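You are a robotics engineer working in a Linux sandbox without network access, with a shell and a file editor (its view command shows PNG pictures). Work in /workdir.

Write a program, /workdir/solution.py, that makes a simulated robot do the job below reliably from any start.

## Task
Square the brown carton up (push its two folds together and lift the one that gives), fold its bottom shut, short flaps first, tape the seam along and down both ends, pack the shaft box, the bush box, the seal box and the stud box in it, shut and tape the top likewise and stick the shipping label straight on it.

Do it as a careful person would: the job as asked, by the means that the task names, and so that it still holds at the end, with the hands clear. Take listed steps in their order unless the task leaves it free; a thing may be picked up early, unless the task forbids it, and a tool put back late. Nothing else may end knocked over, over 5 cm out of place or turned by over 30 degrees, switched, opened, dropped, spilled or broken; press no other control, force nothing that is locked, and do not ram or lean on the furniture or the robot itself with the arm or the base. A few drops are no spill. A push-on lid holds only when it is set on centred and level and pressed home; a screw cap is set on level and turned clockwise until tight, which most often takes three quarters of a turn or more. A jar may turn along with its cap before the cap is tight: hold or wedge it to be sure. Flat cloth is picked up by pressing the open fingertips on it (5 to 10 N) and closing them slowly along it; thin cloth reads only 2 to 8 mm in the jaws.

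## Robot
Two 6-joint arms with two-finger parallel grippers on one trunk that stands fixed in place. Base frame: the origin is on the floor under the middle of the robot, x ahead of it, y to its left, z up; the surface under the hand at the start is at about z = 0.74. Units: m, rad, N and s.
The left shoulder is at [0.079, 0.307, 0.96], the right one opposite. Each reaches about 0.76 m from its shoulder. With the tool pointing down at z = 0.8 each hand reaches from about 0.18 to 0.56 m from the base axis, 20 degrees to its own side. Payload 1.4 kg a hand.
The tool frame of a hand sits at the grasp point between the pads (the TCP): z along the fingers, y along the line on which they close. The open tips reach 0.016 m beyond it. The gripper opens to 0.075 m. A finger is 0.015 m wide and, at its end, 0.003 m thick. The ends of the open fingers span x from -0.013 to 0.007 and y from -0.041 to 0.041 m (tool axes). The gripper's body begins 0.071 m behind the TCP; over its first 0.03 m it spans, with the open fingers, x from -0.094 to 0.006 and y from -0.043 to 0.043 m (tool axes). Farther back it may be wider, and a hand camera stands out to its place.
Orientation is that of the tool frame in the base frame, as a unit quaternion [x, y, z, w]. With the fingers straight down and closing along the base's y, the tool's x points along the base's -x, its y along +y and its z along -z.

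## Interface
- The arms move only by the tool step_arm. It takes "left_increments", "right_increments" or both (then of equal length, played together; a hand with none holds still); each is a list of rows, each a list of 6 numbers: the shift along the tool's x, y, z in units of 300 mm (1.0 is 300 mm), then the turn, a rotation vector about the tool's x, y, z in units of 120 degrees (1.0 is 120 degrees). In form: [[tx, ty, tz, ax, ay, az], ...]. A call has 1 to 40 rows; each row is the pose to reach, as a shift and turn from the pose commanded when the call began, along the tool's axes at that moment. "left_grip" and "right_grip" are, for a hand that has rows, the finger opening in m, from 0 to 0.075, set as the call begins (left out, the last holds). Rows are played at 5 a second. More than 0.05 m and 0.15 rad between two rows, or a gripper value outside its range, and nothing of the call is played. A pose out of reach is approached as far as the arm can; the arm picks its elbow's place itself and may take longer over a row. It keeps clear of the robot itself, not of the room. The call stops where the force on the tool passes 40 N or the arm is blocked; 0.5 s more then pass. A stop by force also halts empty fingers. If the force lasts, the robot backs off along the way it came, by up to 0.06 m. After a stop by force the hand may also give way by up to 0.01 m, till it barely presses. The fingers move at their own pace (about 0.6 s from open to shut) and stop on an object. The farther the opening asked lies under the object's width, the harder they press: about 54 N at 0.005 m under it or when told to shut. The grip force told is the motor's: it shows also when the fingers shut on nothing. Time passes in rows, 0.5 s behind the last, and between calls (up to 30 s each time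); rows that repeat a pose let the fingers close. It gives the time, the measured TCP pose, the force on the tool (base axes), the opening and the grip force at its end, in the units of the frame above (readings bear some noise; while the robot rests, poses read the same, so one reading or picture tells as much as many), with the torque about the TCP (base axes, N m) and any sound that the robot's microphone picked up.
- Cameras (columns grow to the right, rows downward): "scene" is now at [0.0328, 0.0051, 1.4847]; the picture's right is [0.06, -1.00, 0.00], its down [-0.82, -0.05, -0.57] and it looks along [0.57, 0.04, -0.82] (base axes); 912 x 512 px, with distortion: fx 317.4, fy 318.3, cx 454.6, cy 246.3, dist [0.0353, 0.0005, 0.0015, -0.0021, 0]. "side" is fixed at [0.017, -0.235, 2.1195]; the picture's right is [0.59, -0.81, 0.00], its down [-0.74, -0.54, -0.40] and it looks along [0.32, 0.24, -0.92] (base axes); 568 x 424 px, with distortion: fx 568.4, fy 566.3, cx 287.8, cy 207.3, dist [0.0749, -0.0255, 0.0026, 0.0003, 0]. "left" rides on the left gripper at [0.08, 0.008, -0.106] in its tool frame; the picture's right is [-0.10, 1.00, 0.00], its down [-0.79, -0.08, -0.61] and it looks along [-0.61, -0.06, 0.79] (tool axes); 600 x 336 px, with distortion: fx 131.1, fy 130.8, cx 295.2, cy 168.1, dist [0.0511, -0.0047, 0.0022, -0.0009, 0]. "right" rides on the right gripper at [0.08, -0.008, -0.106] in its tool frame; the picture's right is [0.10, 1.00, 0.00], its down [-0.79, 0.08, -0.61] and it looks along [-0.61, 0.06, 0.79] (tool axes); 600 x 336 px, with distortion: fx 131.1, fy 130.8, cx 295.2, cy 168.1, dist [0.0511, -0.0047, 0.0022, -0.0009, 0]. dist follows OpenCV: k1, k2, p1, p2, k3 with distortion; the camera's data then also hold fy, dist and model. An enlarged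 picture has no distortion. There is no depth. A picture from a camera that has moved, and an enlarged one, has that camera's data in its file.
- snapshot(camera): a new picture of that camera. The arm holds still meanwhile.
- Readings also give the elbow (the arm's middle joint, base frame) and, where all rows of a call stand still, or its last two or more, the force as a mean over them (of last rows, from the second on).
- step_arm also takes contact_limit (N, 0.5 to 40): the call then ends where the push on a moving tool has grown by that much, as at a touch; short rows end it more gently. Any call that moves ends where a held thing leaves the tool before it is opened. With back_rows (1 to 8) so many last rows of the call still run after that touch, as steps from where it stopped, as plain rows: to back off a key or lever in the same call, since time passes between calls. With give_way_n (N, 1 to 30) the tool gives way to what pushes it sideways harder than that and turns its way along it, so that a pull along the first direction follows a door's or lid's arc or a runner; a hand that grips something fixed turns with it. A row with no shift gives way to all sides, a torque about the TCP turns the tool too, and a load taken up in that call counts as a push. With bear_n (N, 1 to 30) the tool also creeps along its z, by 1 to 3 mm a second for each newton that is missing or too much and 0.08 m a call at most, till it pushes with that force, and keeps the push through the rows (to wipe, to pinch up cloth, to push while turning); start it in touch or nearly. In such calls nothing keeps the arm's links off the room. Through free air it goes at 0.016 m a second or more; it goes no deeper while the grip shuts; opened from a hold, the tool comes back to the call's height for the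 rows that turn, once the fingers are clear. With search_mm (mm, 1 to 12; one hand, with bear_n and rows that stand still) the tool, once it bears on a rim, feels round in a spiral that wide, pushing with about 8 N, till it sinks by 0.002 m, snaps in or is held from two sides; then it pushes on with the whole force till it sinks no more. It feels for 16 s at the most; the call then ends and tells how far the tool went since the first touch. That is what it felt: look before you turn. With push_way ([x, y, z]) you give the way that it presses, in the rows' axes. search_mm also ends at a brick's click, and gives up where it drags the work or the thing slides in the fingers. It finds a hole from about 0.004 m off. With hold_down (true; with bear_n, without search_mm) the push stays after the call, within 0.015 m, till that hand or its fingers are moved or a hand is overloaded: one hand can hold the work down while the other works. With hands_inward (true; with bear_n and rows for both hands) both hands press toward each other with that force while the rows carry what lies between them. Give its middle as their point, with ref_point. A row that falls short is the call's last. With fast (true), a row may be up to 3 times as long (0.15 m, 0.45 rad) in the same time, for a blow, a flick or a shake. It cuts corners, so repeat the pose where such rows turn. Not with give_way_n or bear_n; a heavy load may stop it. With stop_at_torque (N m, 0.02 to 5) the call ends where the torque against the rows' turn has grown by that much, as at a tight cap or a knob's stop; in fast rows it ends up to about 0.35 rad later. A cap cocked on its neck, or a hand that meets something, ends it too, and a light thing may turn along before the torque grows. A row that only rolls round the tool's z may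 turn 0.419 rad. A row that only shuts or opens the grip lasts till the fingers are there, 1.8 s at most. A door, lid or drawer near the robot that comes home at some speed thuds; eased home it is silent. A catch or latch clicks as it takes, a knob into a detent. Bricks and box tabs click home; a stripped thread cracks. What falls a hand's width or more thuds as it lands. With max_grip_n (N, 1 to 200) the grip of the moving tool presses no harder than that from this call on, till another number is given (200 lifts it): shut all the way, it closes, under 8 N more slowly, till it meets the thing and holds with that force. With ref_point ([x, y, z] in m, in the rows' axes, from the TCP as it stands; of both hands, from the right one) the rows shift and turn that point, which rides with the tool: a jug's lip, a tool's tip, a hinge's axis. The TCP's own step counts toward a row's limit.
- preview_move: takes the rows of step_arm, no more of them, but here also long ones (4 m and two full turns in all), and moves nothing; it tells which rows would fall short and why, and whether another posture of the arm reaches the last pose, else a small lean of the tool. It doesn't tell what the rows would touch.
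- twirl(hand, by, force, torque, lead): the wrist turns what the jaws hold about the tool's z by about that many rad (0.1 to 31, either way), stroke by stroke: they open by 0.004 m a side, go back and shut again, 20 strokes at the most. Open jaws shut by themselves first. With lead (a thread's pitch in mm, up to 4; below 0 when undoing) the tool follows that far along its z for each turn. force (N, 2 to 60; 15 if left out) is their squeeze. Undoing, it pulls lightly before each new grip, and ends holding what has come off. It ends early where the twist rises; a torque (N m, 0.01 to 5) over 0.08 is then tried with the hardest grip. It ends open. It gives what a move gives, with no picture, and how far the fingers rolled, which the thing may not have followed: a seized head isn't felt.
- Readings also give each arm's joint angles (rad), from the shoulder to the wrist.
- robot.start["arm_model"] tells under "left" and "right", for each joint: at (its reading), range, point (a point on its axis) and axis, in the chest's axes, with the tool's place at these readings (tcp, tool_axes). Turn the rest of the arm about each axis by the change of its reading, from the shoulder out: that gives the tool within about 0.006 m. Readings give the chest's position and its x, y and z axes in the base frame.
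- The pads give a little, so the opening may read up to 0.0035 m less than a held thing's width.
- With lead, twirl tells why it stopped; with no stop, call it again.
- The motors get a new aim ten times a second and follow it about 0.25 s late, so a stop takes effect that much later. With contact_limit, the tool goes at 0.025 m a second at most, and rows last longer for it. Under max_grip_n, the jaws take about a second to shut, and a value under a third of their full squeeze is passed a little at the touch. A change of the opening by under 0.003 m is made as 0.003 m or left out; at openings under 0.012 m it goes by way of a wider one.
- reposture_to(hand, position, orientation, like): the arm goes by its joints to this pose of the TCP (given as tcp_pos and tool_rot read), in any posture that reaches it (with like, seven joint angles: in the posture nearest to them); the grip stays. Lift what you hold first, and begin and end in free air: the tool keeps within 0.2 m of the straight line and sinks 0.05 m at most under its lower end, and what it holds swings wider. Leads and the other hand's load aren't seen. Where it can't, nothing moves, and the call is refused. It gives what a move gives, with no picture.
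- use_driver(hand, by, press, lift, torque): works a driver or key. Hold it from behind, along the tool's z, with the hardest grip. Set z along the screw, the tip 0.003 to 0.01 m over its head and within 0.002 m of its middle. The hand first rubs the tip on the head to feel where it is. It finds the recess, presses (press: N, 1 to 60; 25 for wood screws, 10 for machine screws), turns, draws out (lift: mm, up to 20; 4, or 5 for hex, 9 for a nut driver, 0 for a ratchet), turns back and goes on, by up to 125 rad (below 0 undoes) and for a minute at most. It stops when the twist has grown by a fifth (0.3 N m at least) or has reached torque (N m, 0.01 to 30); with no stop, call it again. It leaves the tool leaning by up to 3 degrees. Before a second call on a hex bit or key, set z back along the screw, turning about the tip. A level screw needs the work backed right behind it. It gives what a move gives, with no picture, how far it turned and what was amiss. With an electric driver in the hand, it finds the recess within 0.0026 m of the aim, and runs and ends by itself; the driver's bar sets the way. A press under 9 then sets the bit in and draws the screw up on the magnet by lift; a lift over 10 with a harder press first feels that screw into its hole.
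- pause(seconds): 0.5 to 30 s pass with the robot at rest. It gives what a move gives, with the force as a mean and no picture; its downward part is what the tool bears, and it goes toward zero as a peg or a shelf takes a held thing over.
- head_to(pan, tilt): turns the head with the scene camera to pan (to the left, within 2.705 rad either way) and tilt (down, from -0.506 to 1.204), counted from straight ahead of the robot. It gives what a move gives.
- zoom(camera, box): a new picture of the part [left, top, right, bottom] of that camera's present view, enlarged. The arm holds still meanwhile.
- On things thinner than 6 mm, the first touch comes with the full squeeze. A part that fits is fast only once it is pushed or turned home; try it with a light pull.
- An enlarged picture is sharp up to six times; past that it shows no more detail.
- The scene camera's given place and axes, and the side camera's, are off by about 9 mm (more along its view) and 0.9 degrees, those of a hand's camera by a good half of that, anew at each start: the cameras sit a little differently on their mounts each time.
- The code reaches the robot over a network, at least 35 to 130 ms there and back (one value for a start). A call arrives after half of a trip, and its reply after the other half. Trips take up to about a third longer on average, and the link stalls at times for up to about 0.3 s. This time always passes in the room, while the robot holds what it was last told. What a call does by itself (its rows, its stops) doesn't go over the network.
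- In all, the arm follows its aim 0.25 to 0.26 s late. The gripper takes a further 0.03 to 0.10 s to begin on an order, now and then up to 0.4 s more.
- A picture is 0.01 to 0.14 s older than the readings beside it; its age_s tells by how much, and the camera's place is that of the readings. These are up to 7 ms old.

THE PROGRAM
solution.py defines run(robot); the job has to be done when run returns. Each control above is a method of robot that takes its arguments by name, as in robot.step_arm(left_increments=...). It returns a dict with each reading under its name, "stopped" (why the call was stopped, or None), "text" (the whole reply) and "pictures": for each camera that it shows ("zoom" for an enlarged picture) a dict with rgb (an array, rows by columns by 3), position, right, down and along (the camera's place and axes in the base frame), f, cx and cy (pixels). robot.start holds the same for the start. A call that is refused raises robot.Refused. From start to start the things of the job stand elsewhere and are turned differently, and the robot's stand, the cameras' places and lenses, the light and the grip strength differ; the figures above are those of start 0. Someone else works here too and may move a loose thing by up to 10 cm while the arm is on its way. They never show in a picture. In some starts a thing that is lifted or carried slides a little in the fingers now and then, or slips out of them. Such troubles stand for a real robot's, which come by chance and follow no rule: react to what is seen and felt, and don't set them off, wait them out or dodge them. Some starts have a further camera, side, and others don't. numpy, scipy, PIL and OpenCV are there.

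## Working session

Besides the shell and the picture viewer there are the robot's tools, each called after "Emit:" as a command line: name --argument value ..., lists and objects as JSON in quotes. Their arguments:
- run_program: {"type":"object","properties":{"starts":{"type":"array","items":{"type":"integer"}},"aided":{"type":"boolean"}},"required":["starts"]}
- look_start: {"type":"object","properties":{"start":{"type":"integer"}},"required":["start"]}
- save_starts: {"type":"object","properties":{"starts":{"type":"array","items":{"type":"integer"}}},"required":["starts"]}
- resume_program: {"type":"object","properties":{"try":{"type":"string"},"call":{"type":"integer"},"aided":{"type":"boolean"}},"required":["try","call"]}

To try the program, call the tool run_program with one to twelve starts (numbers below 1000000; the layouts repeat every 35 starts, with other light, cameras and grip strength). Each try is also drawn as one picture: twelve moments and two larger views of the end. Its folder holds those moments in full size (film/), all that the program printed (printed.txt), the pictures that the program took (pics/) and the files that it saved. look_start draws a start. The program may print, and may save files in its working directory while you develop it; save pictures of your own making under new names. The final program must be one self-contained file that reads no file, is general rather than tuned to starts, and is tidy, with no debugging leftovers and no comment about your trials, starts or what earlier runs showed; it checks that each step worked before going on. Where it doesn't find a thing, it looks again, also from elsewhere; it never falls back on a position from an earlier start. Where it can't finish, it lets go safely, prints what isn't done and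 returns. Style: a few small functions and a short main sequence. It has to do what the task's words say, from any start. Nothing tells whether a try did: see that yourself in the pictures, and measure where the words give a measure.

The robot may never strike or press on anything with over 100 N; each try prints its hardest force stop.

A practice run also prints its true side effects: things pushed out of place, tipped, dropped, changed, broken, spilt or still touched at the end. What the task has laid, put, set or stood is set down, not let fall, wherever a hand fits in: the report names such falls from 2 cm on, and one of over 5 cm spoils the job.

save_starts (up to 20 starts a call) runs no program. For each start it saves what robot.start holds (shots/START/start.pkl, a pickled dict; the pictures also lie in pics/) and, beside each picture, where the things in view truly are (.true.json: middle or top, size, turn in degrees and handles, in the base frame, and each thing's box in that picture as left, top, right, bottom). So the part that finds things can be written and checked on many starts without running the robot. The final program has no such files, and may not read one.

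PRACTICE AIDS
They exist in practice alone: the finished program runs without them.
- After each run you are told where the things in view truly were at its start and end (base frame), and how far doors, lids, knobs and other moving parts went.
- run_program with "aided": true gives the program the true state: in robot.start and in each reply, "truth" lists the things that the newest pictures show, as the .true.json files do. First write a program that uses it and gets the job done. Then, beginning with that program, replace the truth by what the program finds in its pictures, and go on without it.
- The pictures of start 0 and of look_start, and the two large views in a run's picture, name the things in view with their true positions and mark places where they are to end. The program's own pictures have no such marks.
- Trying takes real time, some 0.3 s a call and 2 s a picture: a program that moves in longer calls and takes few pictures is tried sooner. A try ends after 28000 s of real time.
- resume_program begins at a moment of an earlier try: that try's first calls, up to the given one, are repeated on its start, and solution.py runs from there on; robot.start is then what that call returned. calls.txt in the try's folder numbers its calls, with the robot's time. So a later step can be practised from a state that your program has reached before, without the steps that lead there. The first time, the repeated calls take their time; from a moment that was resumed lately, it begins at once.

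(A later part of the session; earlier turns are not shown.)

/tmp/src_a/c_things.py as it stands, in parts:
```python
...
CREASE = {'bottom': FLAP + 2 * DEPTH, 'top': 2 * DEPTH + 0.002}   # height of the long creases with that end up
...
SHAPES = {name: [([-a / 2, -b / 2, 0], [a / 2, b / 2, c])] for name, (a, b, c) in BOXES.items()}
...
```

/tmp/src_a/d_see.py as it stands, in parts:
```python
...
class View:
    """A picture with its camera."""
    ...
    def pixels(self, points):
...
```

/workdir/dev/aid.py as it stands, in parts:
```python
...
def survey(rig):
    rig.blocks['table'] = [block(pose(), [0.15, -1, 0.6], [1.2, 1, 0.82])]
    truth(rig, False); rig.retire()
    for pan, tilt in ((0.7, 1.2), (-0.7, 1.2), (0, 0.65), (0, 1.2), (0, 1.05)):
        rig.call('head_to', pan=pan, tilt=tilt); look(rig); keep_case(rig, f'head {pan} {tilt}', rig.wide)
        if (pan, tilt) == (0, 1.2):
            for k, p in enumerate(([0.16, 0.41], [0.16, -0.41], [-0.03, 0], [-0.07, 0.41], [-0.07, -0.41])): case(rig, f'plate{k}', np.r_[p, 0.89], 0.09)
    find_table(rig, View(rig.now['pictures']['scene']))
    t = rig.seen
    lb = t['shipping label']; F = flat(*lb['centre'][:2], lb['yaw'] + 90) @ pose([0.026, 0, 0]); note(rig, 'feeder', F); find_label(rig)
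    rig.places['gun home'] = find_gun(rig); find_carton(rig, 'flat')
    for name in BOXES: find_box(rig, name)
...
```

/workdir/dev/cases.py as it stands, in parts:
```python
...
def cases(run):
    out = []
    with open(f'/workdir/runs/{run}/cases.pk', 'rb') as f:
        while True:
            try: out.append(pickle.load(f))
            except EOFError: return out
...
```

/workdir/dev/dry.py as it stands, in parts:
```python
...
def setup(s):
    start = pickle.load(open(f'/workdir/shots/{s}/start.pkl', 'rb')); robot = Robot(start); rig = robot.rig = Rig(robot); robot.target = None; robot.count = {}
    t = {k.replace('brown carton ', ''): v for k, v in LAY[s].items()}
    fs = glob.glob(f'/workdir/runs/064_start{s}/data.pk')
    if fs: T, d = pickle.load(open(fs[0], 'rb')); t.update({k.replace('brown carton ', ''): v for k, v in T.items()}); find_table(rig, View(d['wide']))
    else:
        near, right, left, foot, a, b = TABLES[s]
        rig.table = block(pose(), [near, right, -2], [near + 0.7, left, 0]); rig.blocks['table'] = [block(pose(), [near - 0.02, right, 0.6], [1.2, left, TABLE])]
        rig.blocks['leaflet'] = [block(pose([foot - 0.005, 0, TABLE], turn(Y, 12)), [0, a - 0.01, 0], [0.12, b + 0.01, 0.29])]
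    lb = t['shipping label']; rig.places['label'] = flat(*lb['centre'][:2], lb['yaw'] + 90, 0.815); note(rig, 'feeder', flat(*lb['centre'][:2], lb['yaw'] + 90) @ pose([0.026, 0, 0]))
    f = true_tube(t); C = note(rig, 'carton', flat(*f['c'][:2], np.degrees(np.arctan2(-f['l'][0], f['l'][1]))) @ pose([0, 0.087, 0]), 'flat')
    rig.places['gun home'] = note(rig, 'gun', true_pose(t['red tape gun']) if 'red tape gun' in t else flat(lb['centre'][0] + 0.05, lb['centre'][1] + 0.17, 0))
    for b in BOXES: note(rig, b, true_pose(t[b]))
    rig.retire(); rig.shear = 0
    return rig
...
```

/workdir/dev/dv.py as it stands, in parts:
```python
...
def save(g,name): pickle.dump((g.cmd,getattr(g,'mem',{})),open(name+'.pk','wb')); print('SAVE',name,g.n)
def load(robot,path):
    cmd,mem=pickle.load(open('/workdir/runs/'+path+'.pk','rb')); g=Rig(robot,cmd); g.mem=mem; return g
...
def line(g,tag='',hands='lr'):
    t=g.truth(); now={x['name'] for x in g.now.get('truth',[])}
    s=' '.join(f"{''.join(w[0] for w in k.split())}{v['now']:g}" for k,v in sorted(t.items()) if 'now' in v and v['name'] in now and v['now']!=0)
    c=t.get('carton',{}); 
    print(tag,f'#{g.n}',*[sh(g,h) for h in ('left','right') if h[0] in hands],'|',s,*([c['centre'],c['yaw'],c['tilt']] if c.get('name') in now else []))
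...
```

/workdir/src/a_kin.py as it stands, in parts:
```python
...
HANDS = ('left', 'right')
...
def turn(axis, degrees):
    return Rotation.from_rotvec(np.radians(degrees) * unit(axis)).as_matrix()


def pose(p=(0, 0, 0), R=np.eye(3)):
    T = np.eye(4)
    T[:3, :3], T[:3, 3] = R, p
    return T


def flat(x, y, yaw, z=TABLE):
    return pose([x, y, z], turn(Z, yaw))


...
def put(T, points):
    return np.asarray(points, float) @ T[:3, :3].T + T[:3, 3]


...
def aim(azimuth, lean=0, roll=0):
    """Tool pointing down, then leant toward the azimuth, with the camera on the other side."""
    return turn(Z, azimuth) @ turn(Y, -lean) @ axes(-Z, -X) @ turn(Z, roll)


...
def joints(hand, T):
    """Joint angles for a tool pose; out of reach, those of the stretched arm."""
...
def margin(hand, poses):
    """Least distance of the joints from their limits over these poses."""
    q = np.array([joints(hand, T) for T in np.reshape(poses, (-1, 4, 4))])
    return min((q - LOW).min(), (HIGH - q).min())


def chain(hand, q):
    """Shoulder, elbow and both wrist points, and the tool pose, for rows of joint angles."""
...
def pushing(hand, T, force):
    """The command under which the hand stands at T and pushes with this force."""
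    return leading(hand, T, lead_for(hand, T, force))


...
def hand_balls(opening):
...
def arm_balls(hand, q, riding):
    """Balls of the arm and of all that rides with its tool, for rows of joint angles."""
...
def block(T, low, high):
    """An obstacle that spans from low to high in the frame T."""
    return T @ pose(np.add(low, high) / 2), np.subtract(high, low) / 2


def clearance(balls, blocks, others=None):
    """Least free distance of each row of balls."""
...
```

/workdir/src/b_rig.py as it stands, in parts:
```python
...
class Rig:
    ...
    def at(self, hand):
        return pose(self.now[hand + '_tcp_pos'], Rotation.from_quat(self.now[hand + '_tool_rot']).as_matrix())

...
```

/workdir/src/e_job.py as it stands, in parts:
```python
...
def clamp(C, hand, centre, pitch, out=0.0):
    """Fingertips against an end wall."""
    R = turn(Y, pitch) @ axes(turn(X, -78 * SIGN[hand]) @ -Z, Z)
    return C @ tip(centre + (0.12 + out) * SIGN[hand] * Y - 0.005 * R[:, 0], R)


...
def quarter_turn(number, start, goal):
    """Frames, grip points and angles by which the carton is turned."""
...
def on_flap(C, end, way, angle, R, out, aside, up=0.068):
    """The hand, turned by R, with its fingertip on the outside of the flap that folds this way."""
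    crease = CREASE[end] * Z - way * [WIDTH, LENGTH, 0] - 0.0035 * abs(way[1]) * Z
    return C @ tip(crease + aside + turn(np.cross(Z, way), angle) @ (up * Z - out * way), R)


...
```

```bash
cd /workdir; cat dev/lib.py; cat > /tmp/t1.py <<'E'
exec(open('/workdir/dev/lib.py').read())
def lf(C,end,hand,side,angle,R,along=0,up=0.068,out=0.003): return on_flap(C,end,-side*X,angle,R,out,along*Y,up)
def bl(h,T,o=0): return arm_balls(h,joints(h,T),hand_balls(o))
for C in (flat(0.43,-0.02,43), flat(0.48,-0.03,55)):
  for end in CREASE:
    print(end, C[:2,3])
    for az,lean,side in ((-125,35,0),(-155,35,0),(-105,35,0),(-90,25,-22),(-90,25,22),(-110,25,-22),(-110,25,22),(-90,10,-32),(-90,10,32)):
        R=turn(Z,az)@turn(X,side)@aim(0,lean)
        A=lf(C,end,'left',1,88,R,up=0.06)
        res=[]
        for fin in (50,42,35):
            res.append(min(clearance(bl('left',A),[],bl('right',lf(C,end,'right',-1,a,aim(0,np.interp(a,[0,90],[65,fin]))))[0])[0] for a in (50,70,88)))
        print('  ',az,lean,side,R[:,2].round(2),'margin',round(margin('left',[A,pushing('left',A,-11*Z)]),2),np.round(res,3))
    print('  right margins',[round(margin('right',lf(C,end,'right',-1,88,aim(0,f))),2) for f in (50,42,35)])
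E
python3 /tmp/t1.py
```

```text
import glob, json, pickle, sys
import numpy as np
from PIL import Image
for f in sorted(glob.glob('/workdir/src/*.py')):
    if 'e_job' in f and 'survey' not in globals(): survey=None
    exec(open(f).read())
np.set_printoptions(precision=3, suppress=True, linewidth=200)
log=print
def pic(f):
    c=json.load(open(f[:-4]+'.json')); c['rgb']=np.array(Image.open(f).convert('RGB')); return c
class Fake(Rig):
    def __init__(s):
        s.blocks={}; s.places={}; s.load={h:np.zeros((0,4)) for h in HANDS}; s.now={'left_opening':0.075,'right_opening':0.075}
bottom [ 0.43 -0.02]
   -125 35 0 [-0.33 -0.47 -0.82] margin 0.57 [ 0.012 -0.002 -0.016]
   -155 35 0 [-0.52 -0.24 -0.82] margin 0.06 [ 0.021  0.005 -0.01 ]
   -105 35 0 [-0.15 -0.55 -0.82] margin 0.75 [ 0.012 -0.005 -0.021]
   -90 25 -22 [-0.34 -0.42 -0.84] margin 0.44 [0.037 0.036 0.023]
   -90 25 22 [ 0.34 -0.42 -0.84] margin 0.65 [-0.025 -0.038 -0.039]
   -110 25 -22 [-0.46 -0.28 -0.84] margin -0.2 [0.037 0.033 0.018]
   -110 25 22 [ 0.17 -0.51 -0.84] margin 0.77 [-0.018 -0.034 -0.04 ]
   -90 10 -32 [-0.52 -0.17 -0.84] margin -0.2 [0.037 0.036 0.032]
   -90 10 32 [ 0.52 -0.17 -0.84] margin 0.16 [-0.042 -0.042 -0.056]
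  right margins [np.float64(0.96), np.float64(1.14), np.float64(1.0)]
top [ 0.43 -0.02]
   -125 35 0 [-0.33 -0.47 -0.82] margin 0.87 [ 0.012 -0.002 -0.016]
   -155 35 0 [-0.52 -0.24 -0.82] margin 0.42 [ 0.021  0.005 -0.01 ]
   -105 35 0 [-0.15 -0.55 -0.82] margin 1.05 [ 0.012 -0.005 -0.021]
   -90 25 -22 [-0.34 -0.42 -0.84] margin 0.75 [0.037 0.036 0.023]
   -90 25 22 [ 0.34 -0.42 -0.84] margin 0.95 [-0.025 -0.038 -0.039]
   -110 25 -22 [-0.46 -0.28 -0.84] margin 0.42 [0.038 0.033 0.018]
   -110 25 22 [ 0.17 -0.51 -0.84] margin 1.07 [-0.018 -0.034 -0.04 ]
   -90 10 -32 [-0.52 -0.17 -0.84] margin -0.2 [0.036 0.035 0.035]
   -90 10 32 [ 0.52 -0.17 -0.84] margin 0.52 [-0.042 -0.042 -0.056]
  right margins [np.float64(0.78), np.float64(0.94), np.float64(1.1)]
bottom [ 0.48 -0.03]
   -125 35 0 [-0.33 -0.47 -0.82] margin 0.56 [ 0.012 -0.002 -0.016]
   -155 35 0 [-0.52 -0.24 -0.82] margin -0.2 [ 0.022  0.005 -0.01 ]
   -105 35 0 [-0.15 -0.55 -0.82] margin 0.7 [ 0.012 -0.005 -0.021]
   -90 25 -22 [-0.34 -0.42 -0.84] margin 0.35 [0.037 0.036 0.023]
   -90 25 22 [ 0.34 -0.42 -0.84] margin 0.33 [-0.025 -0.038 -0.039]
   -110 25 -22 [-0.46 -0.28 -0.84] margin -0.2 [0.037 0.028 0.015]
   -110 25 22 [ 0.17 -0.51 -0.84] margin 0.62 [-0.018 -0.034 -0.04 ]
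   -90 10 -32 [-0.52 -0.17 -0.84] margin -0.2 [0.046 0.045 0.036]
   -90 10 32 [ 0.52 -0.17 -0.84] margin -0.2 [-0.046 -0.037 -0.044]
  right margins [np.float64(1.15), np.float64(1.09), np.float64(0.88)]
top [ 0.48 -0.03]
   -125 35 0 [-0.33 -0.47 -0.82] margin 0.87 [ 0.012 -0.002 -0.016]
   -155 35 0 [-0.52 -0.24 -0.82] margin 0.42 [ 0.021  0.005 -0.01 ]
   -105 35 0 [-0.15 -0.55 -0.82] margin 1.0 [ 0.012 -0.005 -0.021]
   -90 25 -22 [-0.34 -0.42 -0.84] margin 0.67 [0.037 0.036 0.023]
   -90 25 22 [ 0.34 -0.42 -0.84] margin 0.66 [-0.025 -0.038 -0.039]
   -110 25 -22 [-0.46 -0.28 -0.84] margin 0.19 [0.038 0.033 0.018]
   -110 25 22 [ 0.17 -0.51 -0.84] margin 0.91 [-0.018 -0.034 -0.04 ]
   -90 10 -32 [-0.52 -0.17 -0.84] margin -0.2 [0.039 0.038 0.037]
   -90 10 32 [ 0.52 -0.17 -0.84] margin -0.2 [-0.039 -0.042 -0.053]
  right margins [np.float64(1.02), np.float64(1.18), np.float64(1.19)]
```

```bash
cd /workdir; for s in 0 10 25; do grep -h -B3 "^turn 1" runs/076_start$s/o.txt | cut -c1-150; grep -h "^stud" runs/076_start$s/o.txt | tail -1; grep -h "stud\[" runs/076_start$s/t.txt | cut -c1-60,100-260 | tail -5; done; cat > /tmp/t2.py <<'E'
exec(open('/workdir/dev/lib.py').read())
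for s,C,B,roll in ((0,flat(.391,.178,17),flat(.340,.526,7),-90),(10,flat(.424,.135,10),flat(.466,.459,-34),-90),(25,flat(.399,.129,7),flat(.341,.469,24),-90)):
  for roll in (-90,-75,-60,-45):
    Cc,p,a=quarter_turn(1,C,C)[0]; T=clamp(Cc,'left',p,a+roll,0.02)
    b=arm_balls('left',joints('left',T),hand_balls(0.05))[0]
    cl=np.array([clearance(x[None,None],[block(B,*SHAPES['stud box'][0])])[0] for x in b]); k=cl.argmin()
    print(s,roll,cl.min().round(3),k,b[k])
E
python3 /tmp/t2.py
```

```text
square 92.9
== 4 turning it bottom up: call 175 t 300 cpu 19 real 1204
carton lying [0.391 0.178] 0.828 16.8 bw=87 lw=93 rw=93
turn 1 0.006538867751500344 {'right': -90, 'left': -60}
stud box [0.354, 0.52, 0.754] 1.0 0
75 125 set_down<carry_box<shift_box C[415, 82, 746]/19/90  L0, 754]/1/1  
172 299 insist<square_up<_run_code C[391, 179, 827]/17/90 bw, 531, 754]/7/0  
178 303 travel<turn_over<_run_code C[391, 178, 828]/17/90 bwd[340, 526, 754]/7/0  
181 310 turn_over<_run_code<_run_module_as_main C[390, 179, , -4]o50 R[5, -123, 111]F[0, 1, -1]o50 stud[346, 512, 754]/5/0  
182 312 turn_over<_run_code<_run_module_as_main C[387, 177, 8, 2]o50 R[5, -122, 136]F[0, 6, 1]o50 stud[344, 509, 754]/5/0  
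square 93.6
== 4 turning it bottom up: call 209 t 320 cpu 18 real 1246
carton lying [0.424 0.135] 0.829 9.8 bw=86 lw=94 rw=94
turn 1 0.008510295827515769 {'right': -75, 'left': -60}
stud box [0.45, 0.48, 0.754] -30.0 0
65 111 shift<pick<carry_box C[446, 46, 746]/12/90  L[67, 3998/1  
66 113 travel<set_down<carry_box C[446, 46, 746]/12/90  L[88794]/-30/2  
67 114 track<set_down<carry_box C[446, 46, 746]/12/90  L[87,71]/-30/2  
68 115 set_down<carry_box<shift_box C[446, 46, 746]/12/90  L, 755]/-30/2  
215 331 turn_over<_run_code<_run_module_as_main C[423, 136,  1]o50 R[6, -125, 110]F[0, 1, -1]o50 stud[466, 459, 754]/-34/0  
square 93.6
== 4 turning it bottom up: call 114 t 217 cpu 14 real 874
carton lying [0.399 0.129] 0.828 7.5 bw=86 lw=94 rw=94
turn 1 0.009848170182269446 {'right': -75, 'left': -60}
stud box [0.347, 0.47, 0.754] 26.0 0
66 107 track<set_down<carry_box C[412, 44, 746]/9/90  L[8, 42]/26/3  
67 109 set_down<carry_box<shift_box C[412, 44, 746]/9/90  L[ 756]/26/3  
68 110 grip<release<set_down C[412, 44, 746]/9/90  L[8, 436,6/0  
117 220 travel<turn_over<_run_code C[399, 129, 828]/7/90 bw=41, 469, 754]/24/0  
120 226 turn_over<_run_code<_run_module_as_main C[399, 128, 1]o50 R[2, -121, 110]F[1, 1, -1]o50 stud[340, 467, 754]/24/0  
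0 -90 0.043 10 [0.362 0.541 0.849 0.038]
0 -75 0.041 12 [0.304 0.495 0.846 0.038]
0 -60 0.039 12 [0.303 0.495 0.844 0.038]
0 -45 0.037 12 [0.302 0.494 0.842 0.038]
10 -90 0.043 10 [0.443 0.494 0.849 0.038]
10 -75 0.052 21 [0.43  0.395 0.807 0.017]
10 -60 0.052 12 [0.375 0.46  0.844 0.038]
10 -45 0.051 12 [0.374 0.46  0.842 0.038]
25 -90 0.043 12 [0.369 0.456 0.849 0.038]
25 -75 0.041 12 [0.369 0.456 0.846 0.038]
25 -60 0.038 12 [0.368 0.456 0.844 0.038]
25 -45 0.036 12 [0.366 0.456 0.842 0.038]
```

```bash
cd /workdir; cat dev/cases.py; cat > /tmp/t3.py <<'E'
exec(open('/workdir/dev/lib.py').read())
exec(open('/workdir/dev/cases.py').read().split("if __name__")[0])
cs=list(cases('076_start25'))
print([(c[0],c[1]) for c in cs if 110<c[1]<160])
ims=[]
for c in cs:
    if c[1] in ():pass
def ov(c):
    v=View(c[2]); im=v.rgb.copy()
    for h,(T,o) in c[4].items():
        for b in arm_balls(h,joints(h,T),hand_balls(o))[0]:
            d=(b[:3]-v.eye[:3,3])@v.eye[:3,2]
            if d>0.1 and b[3]>0.008: cv2.circle(im,tuple(v.pixels(b[:3]).astype(int).tolist()),int(b[3]*v.focus[0]/d),(255,0,0),1)
    return im
sel=[c for c in cs if c[0] in('lying','bottom open','shear','head 0 1.05')]
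print([(c[0],c[1]) for c in sel])
ims=[ov(c) for c in sel if c[0]!='shear'][:3]+[ov(c) for c in sel if c[0]=='shear'][:1]
ims=[cv2.resize(i,(912,512)) for i in ims]
Image.fromarray(np.vstack([np.hstack(ims[:2]),np.hstack(ims[2:4])])).save('v/a.png')
E
python3 /tmp/t3.py
```

```text
import pickle, sys, glob
from PIL import Image
def cases(run):
    out = []
    with open(f'/workdir/runs/{run}/cases.pk', 'rb') as f:
        while True:
            try: out.append(pickle.load(f))
            except EOFError: return out
if __name__ == '__main__':
    files = []
    for a in sys.argv[1:]:
        run, calls = a.split(':')
        for c in cases(run):
            if str(c[1]) in calls.split(',') or c[0] in calls.split(','):
                fn = f'/tmp/c_{run}_{c[1]}.png'; Image.fromarray(c[2]['rgb']).save(fn); files.append(fn)
    print(' '.join(files))
[('shear', 113), ('shear', 114), ('lying', 115), ('bottom open', 127), ('snap', 132), ('snap', 136), ('snap', 140), ('snap', 144), ('snap', 148), ('bottom open', 151), ('bottom open', 153), ('bottom open', 154)]
[('head 0 1.05', 19), ('shear', 103), ('shear', 113), ('shear', 114), ('lying', 115), ('bottom open', 127), ('bottom open', 151), ('bottom open', 153), ('bottom open', 154), ('bottom open', 167), ('bottom open', 199), ('bottom open', 241), ('bottom open', 268)]
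```

View /workdir/v/a.png

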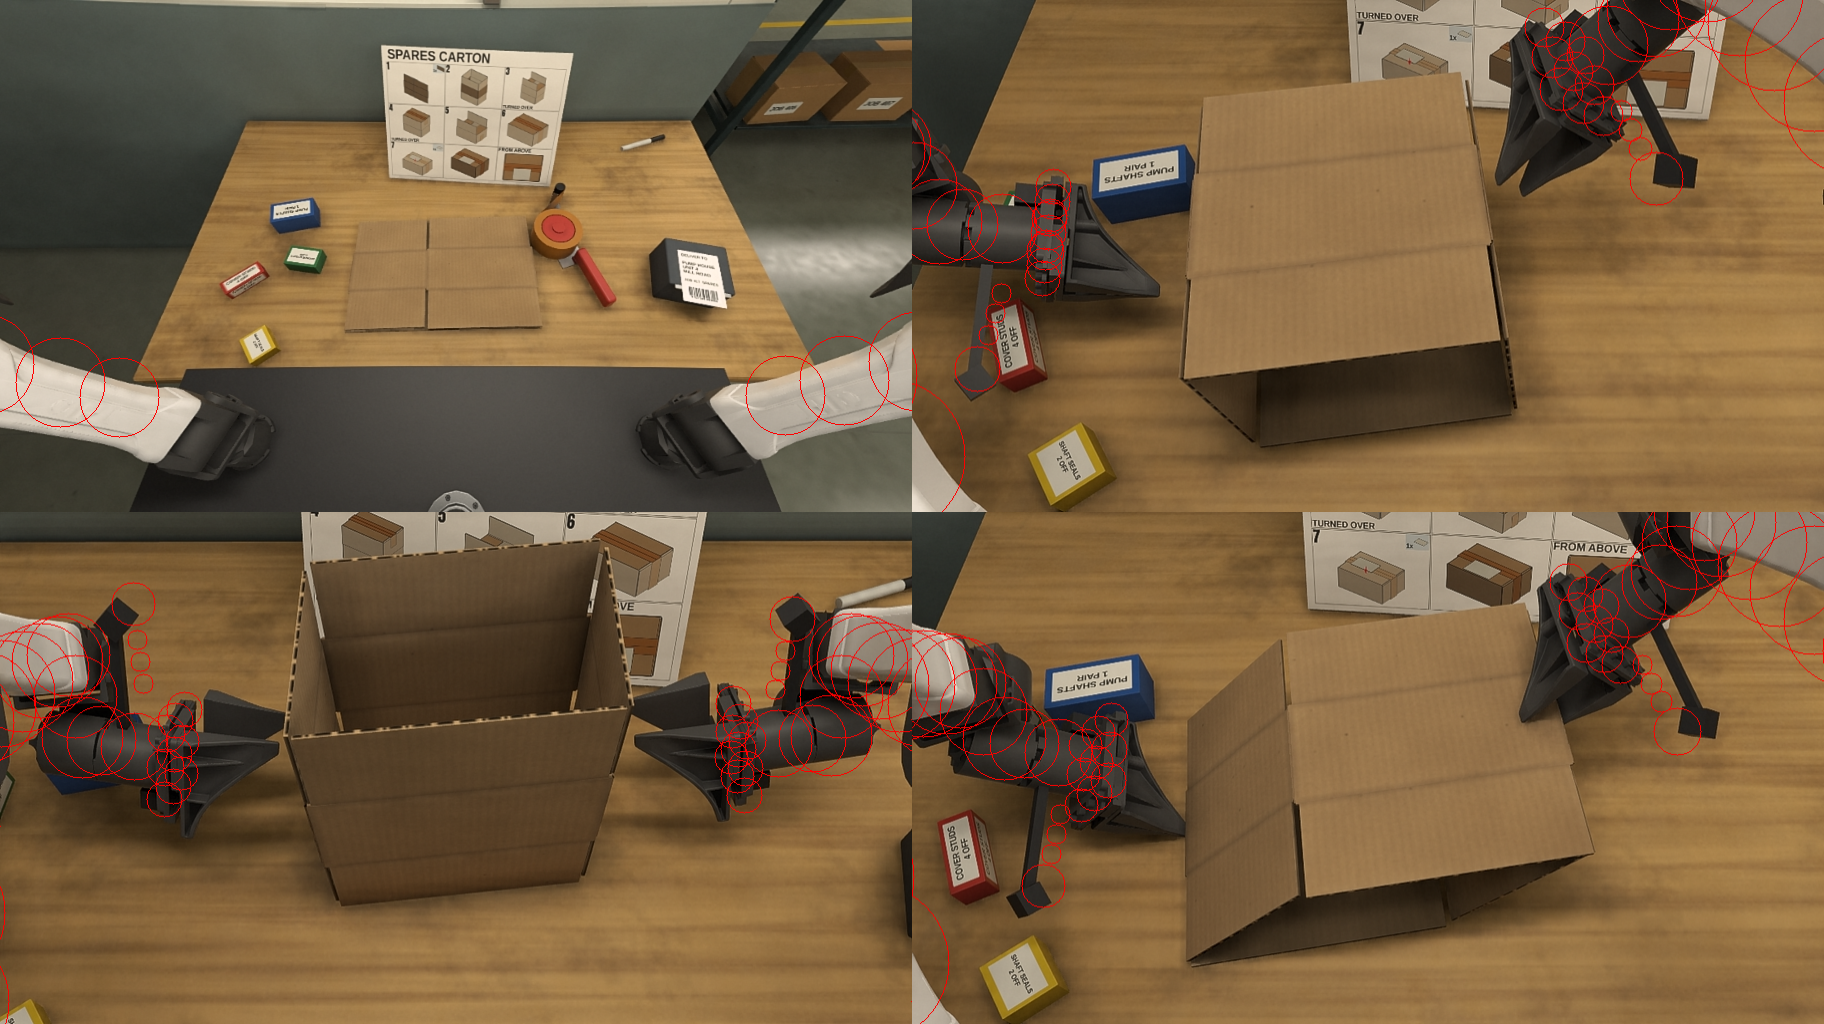

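```bash
cd /workdir; cat > /tmp/t3.py <<'E'
exec(open('/workdir/dev/lib.py').read())
exec(open('/workdir/dev/cases.py').read().split("if __name__")[0])
def ov(p,hands,scale=1):
    v=View(p); im=cv2.resize(v.rgb,None,fx=scale,fy=scale,interpolation=cv2.INTER_CUBIC); im=(255*(im/255.)**0.6).astype(np.uint8)
    for h,(T,o) in hands.items():
        q=joints(h,T); pts=chain(h,q)[0][0]; pitch=q[1]+q[2]+q[3]; x0=turn(Z,np.degrees(q[0]))@[np.cos(pitch),0,-np.sin(pitch)]
        P=lambda p: tuple((scale*v.pixels(p)).astype(int).tolist())
        for a,b in zip(pts,list(pts[1:])+[put(T,[-0.044,0,-0.07])]): cv2.line(im,P(a),P(b),(0,255,0),1)
        cv2.line(im,P(pts[3]),P(pts[3]-0.07*x0),(255,0,0),2); cv2.line(im,P(pts[3]),P(pts[3]+0.07*x0),(0,0,255),2)
    return im
ims=[]
for s in (0,3,7):
    st=pickle.load(open(f'shots/{s}/start.pkl','rb'))
    hands={h:(pose(st[h+'_tcp_pos'],Rotation.from_quat(st[h+'_tool_rot']).as_matrix()),0.075) for h in HANDS}
    if 'side' in st['pictures'] and len(ims)<1: ims.append(ov(st['pictures']['side'],hands,2.5)[:1024,:912])
cs=list(cases('076_start25'))
sel=[c for c in cs if c[1] in (140,148,167,199)]
print([(c[0],c[1]) for c in cs if c[1]>150])
r=[cv2.resize(ov(c[2],c[4]),(912,512)) for c in sel]
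Image.fromarray(np.hstack([ims[0],np.vstack(r[1:3])])).resize((1368,768)).save('v/a.png')
E
python3 /tmp/t3.py
```

```text
[('bottom open', 151), ('bottom open', 153), ('bottom open', 154), ('bottom open', 167), ('snap', 173), ('snap', 177), ('snap', 181), ('snap', 186), ('snap', 190), ('snap', 194), ('bottom open', 199), ('snap', 205), ('snap', 209), ('snap', 213), ('snap', 217), ('snap', 221), ('snap', 225), ('snap', 229), ('snap', 233), ('snap', 237), ('bottom open', 241), ('snap', 247), ('snap', 251), ('snap', 255), ('snap', 259), ('snap', 263), ('bottom open', 268)]
```

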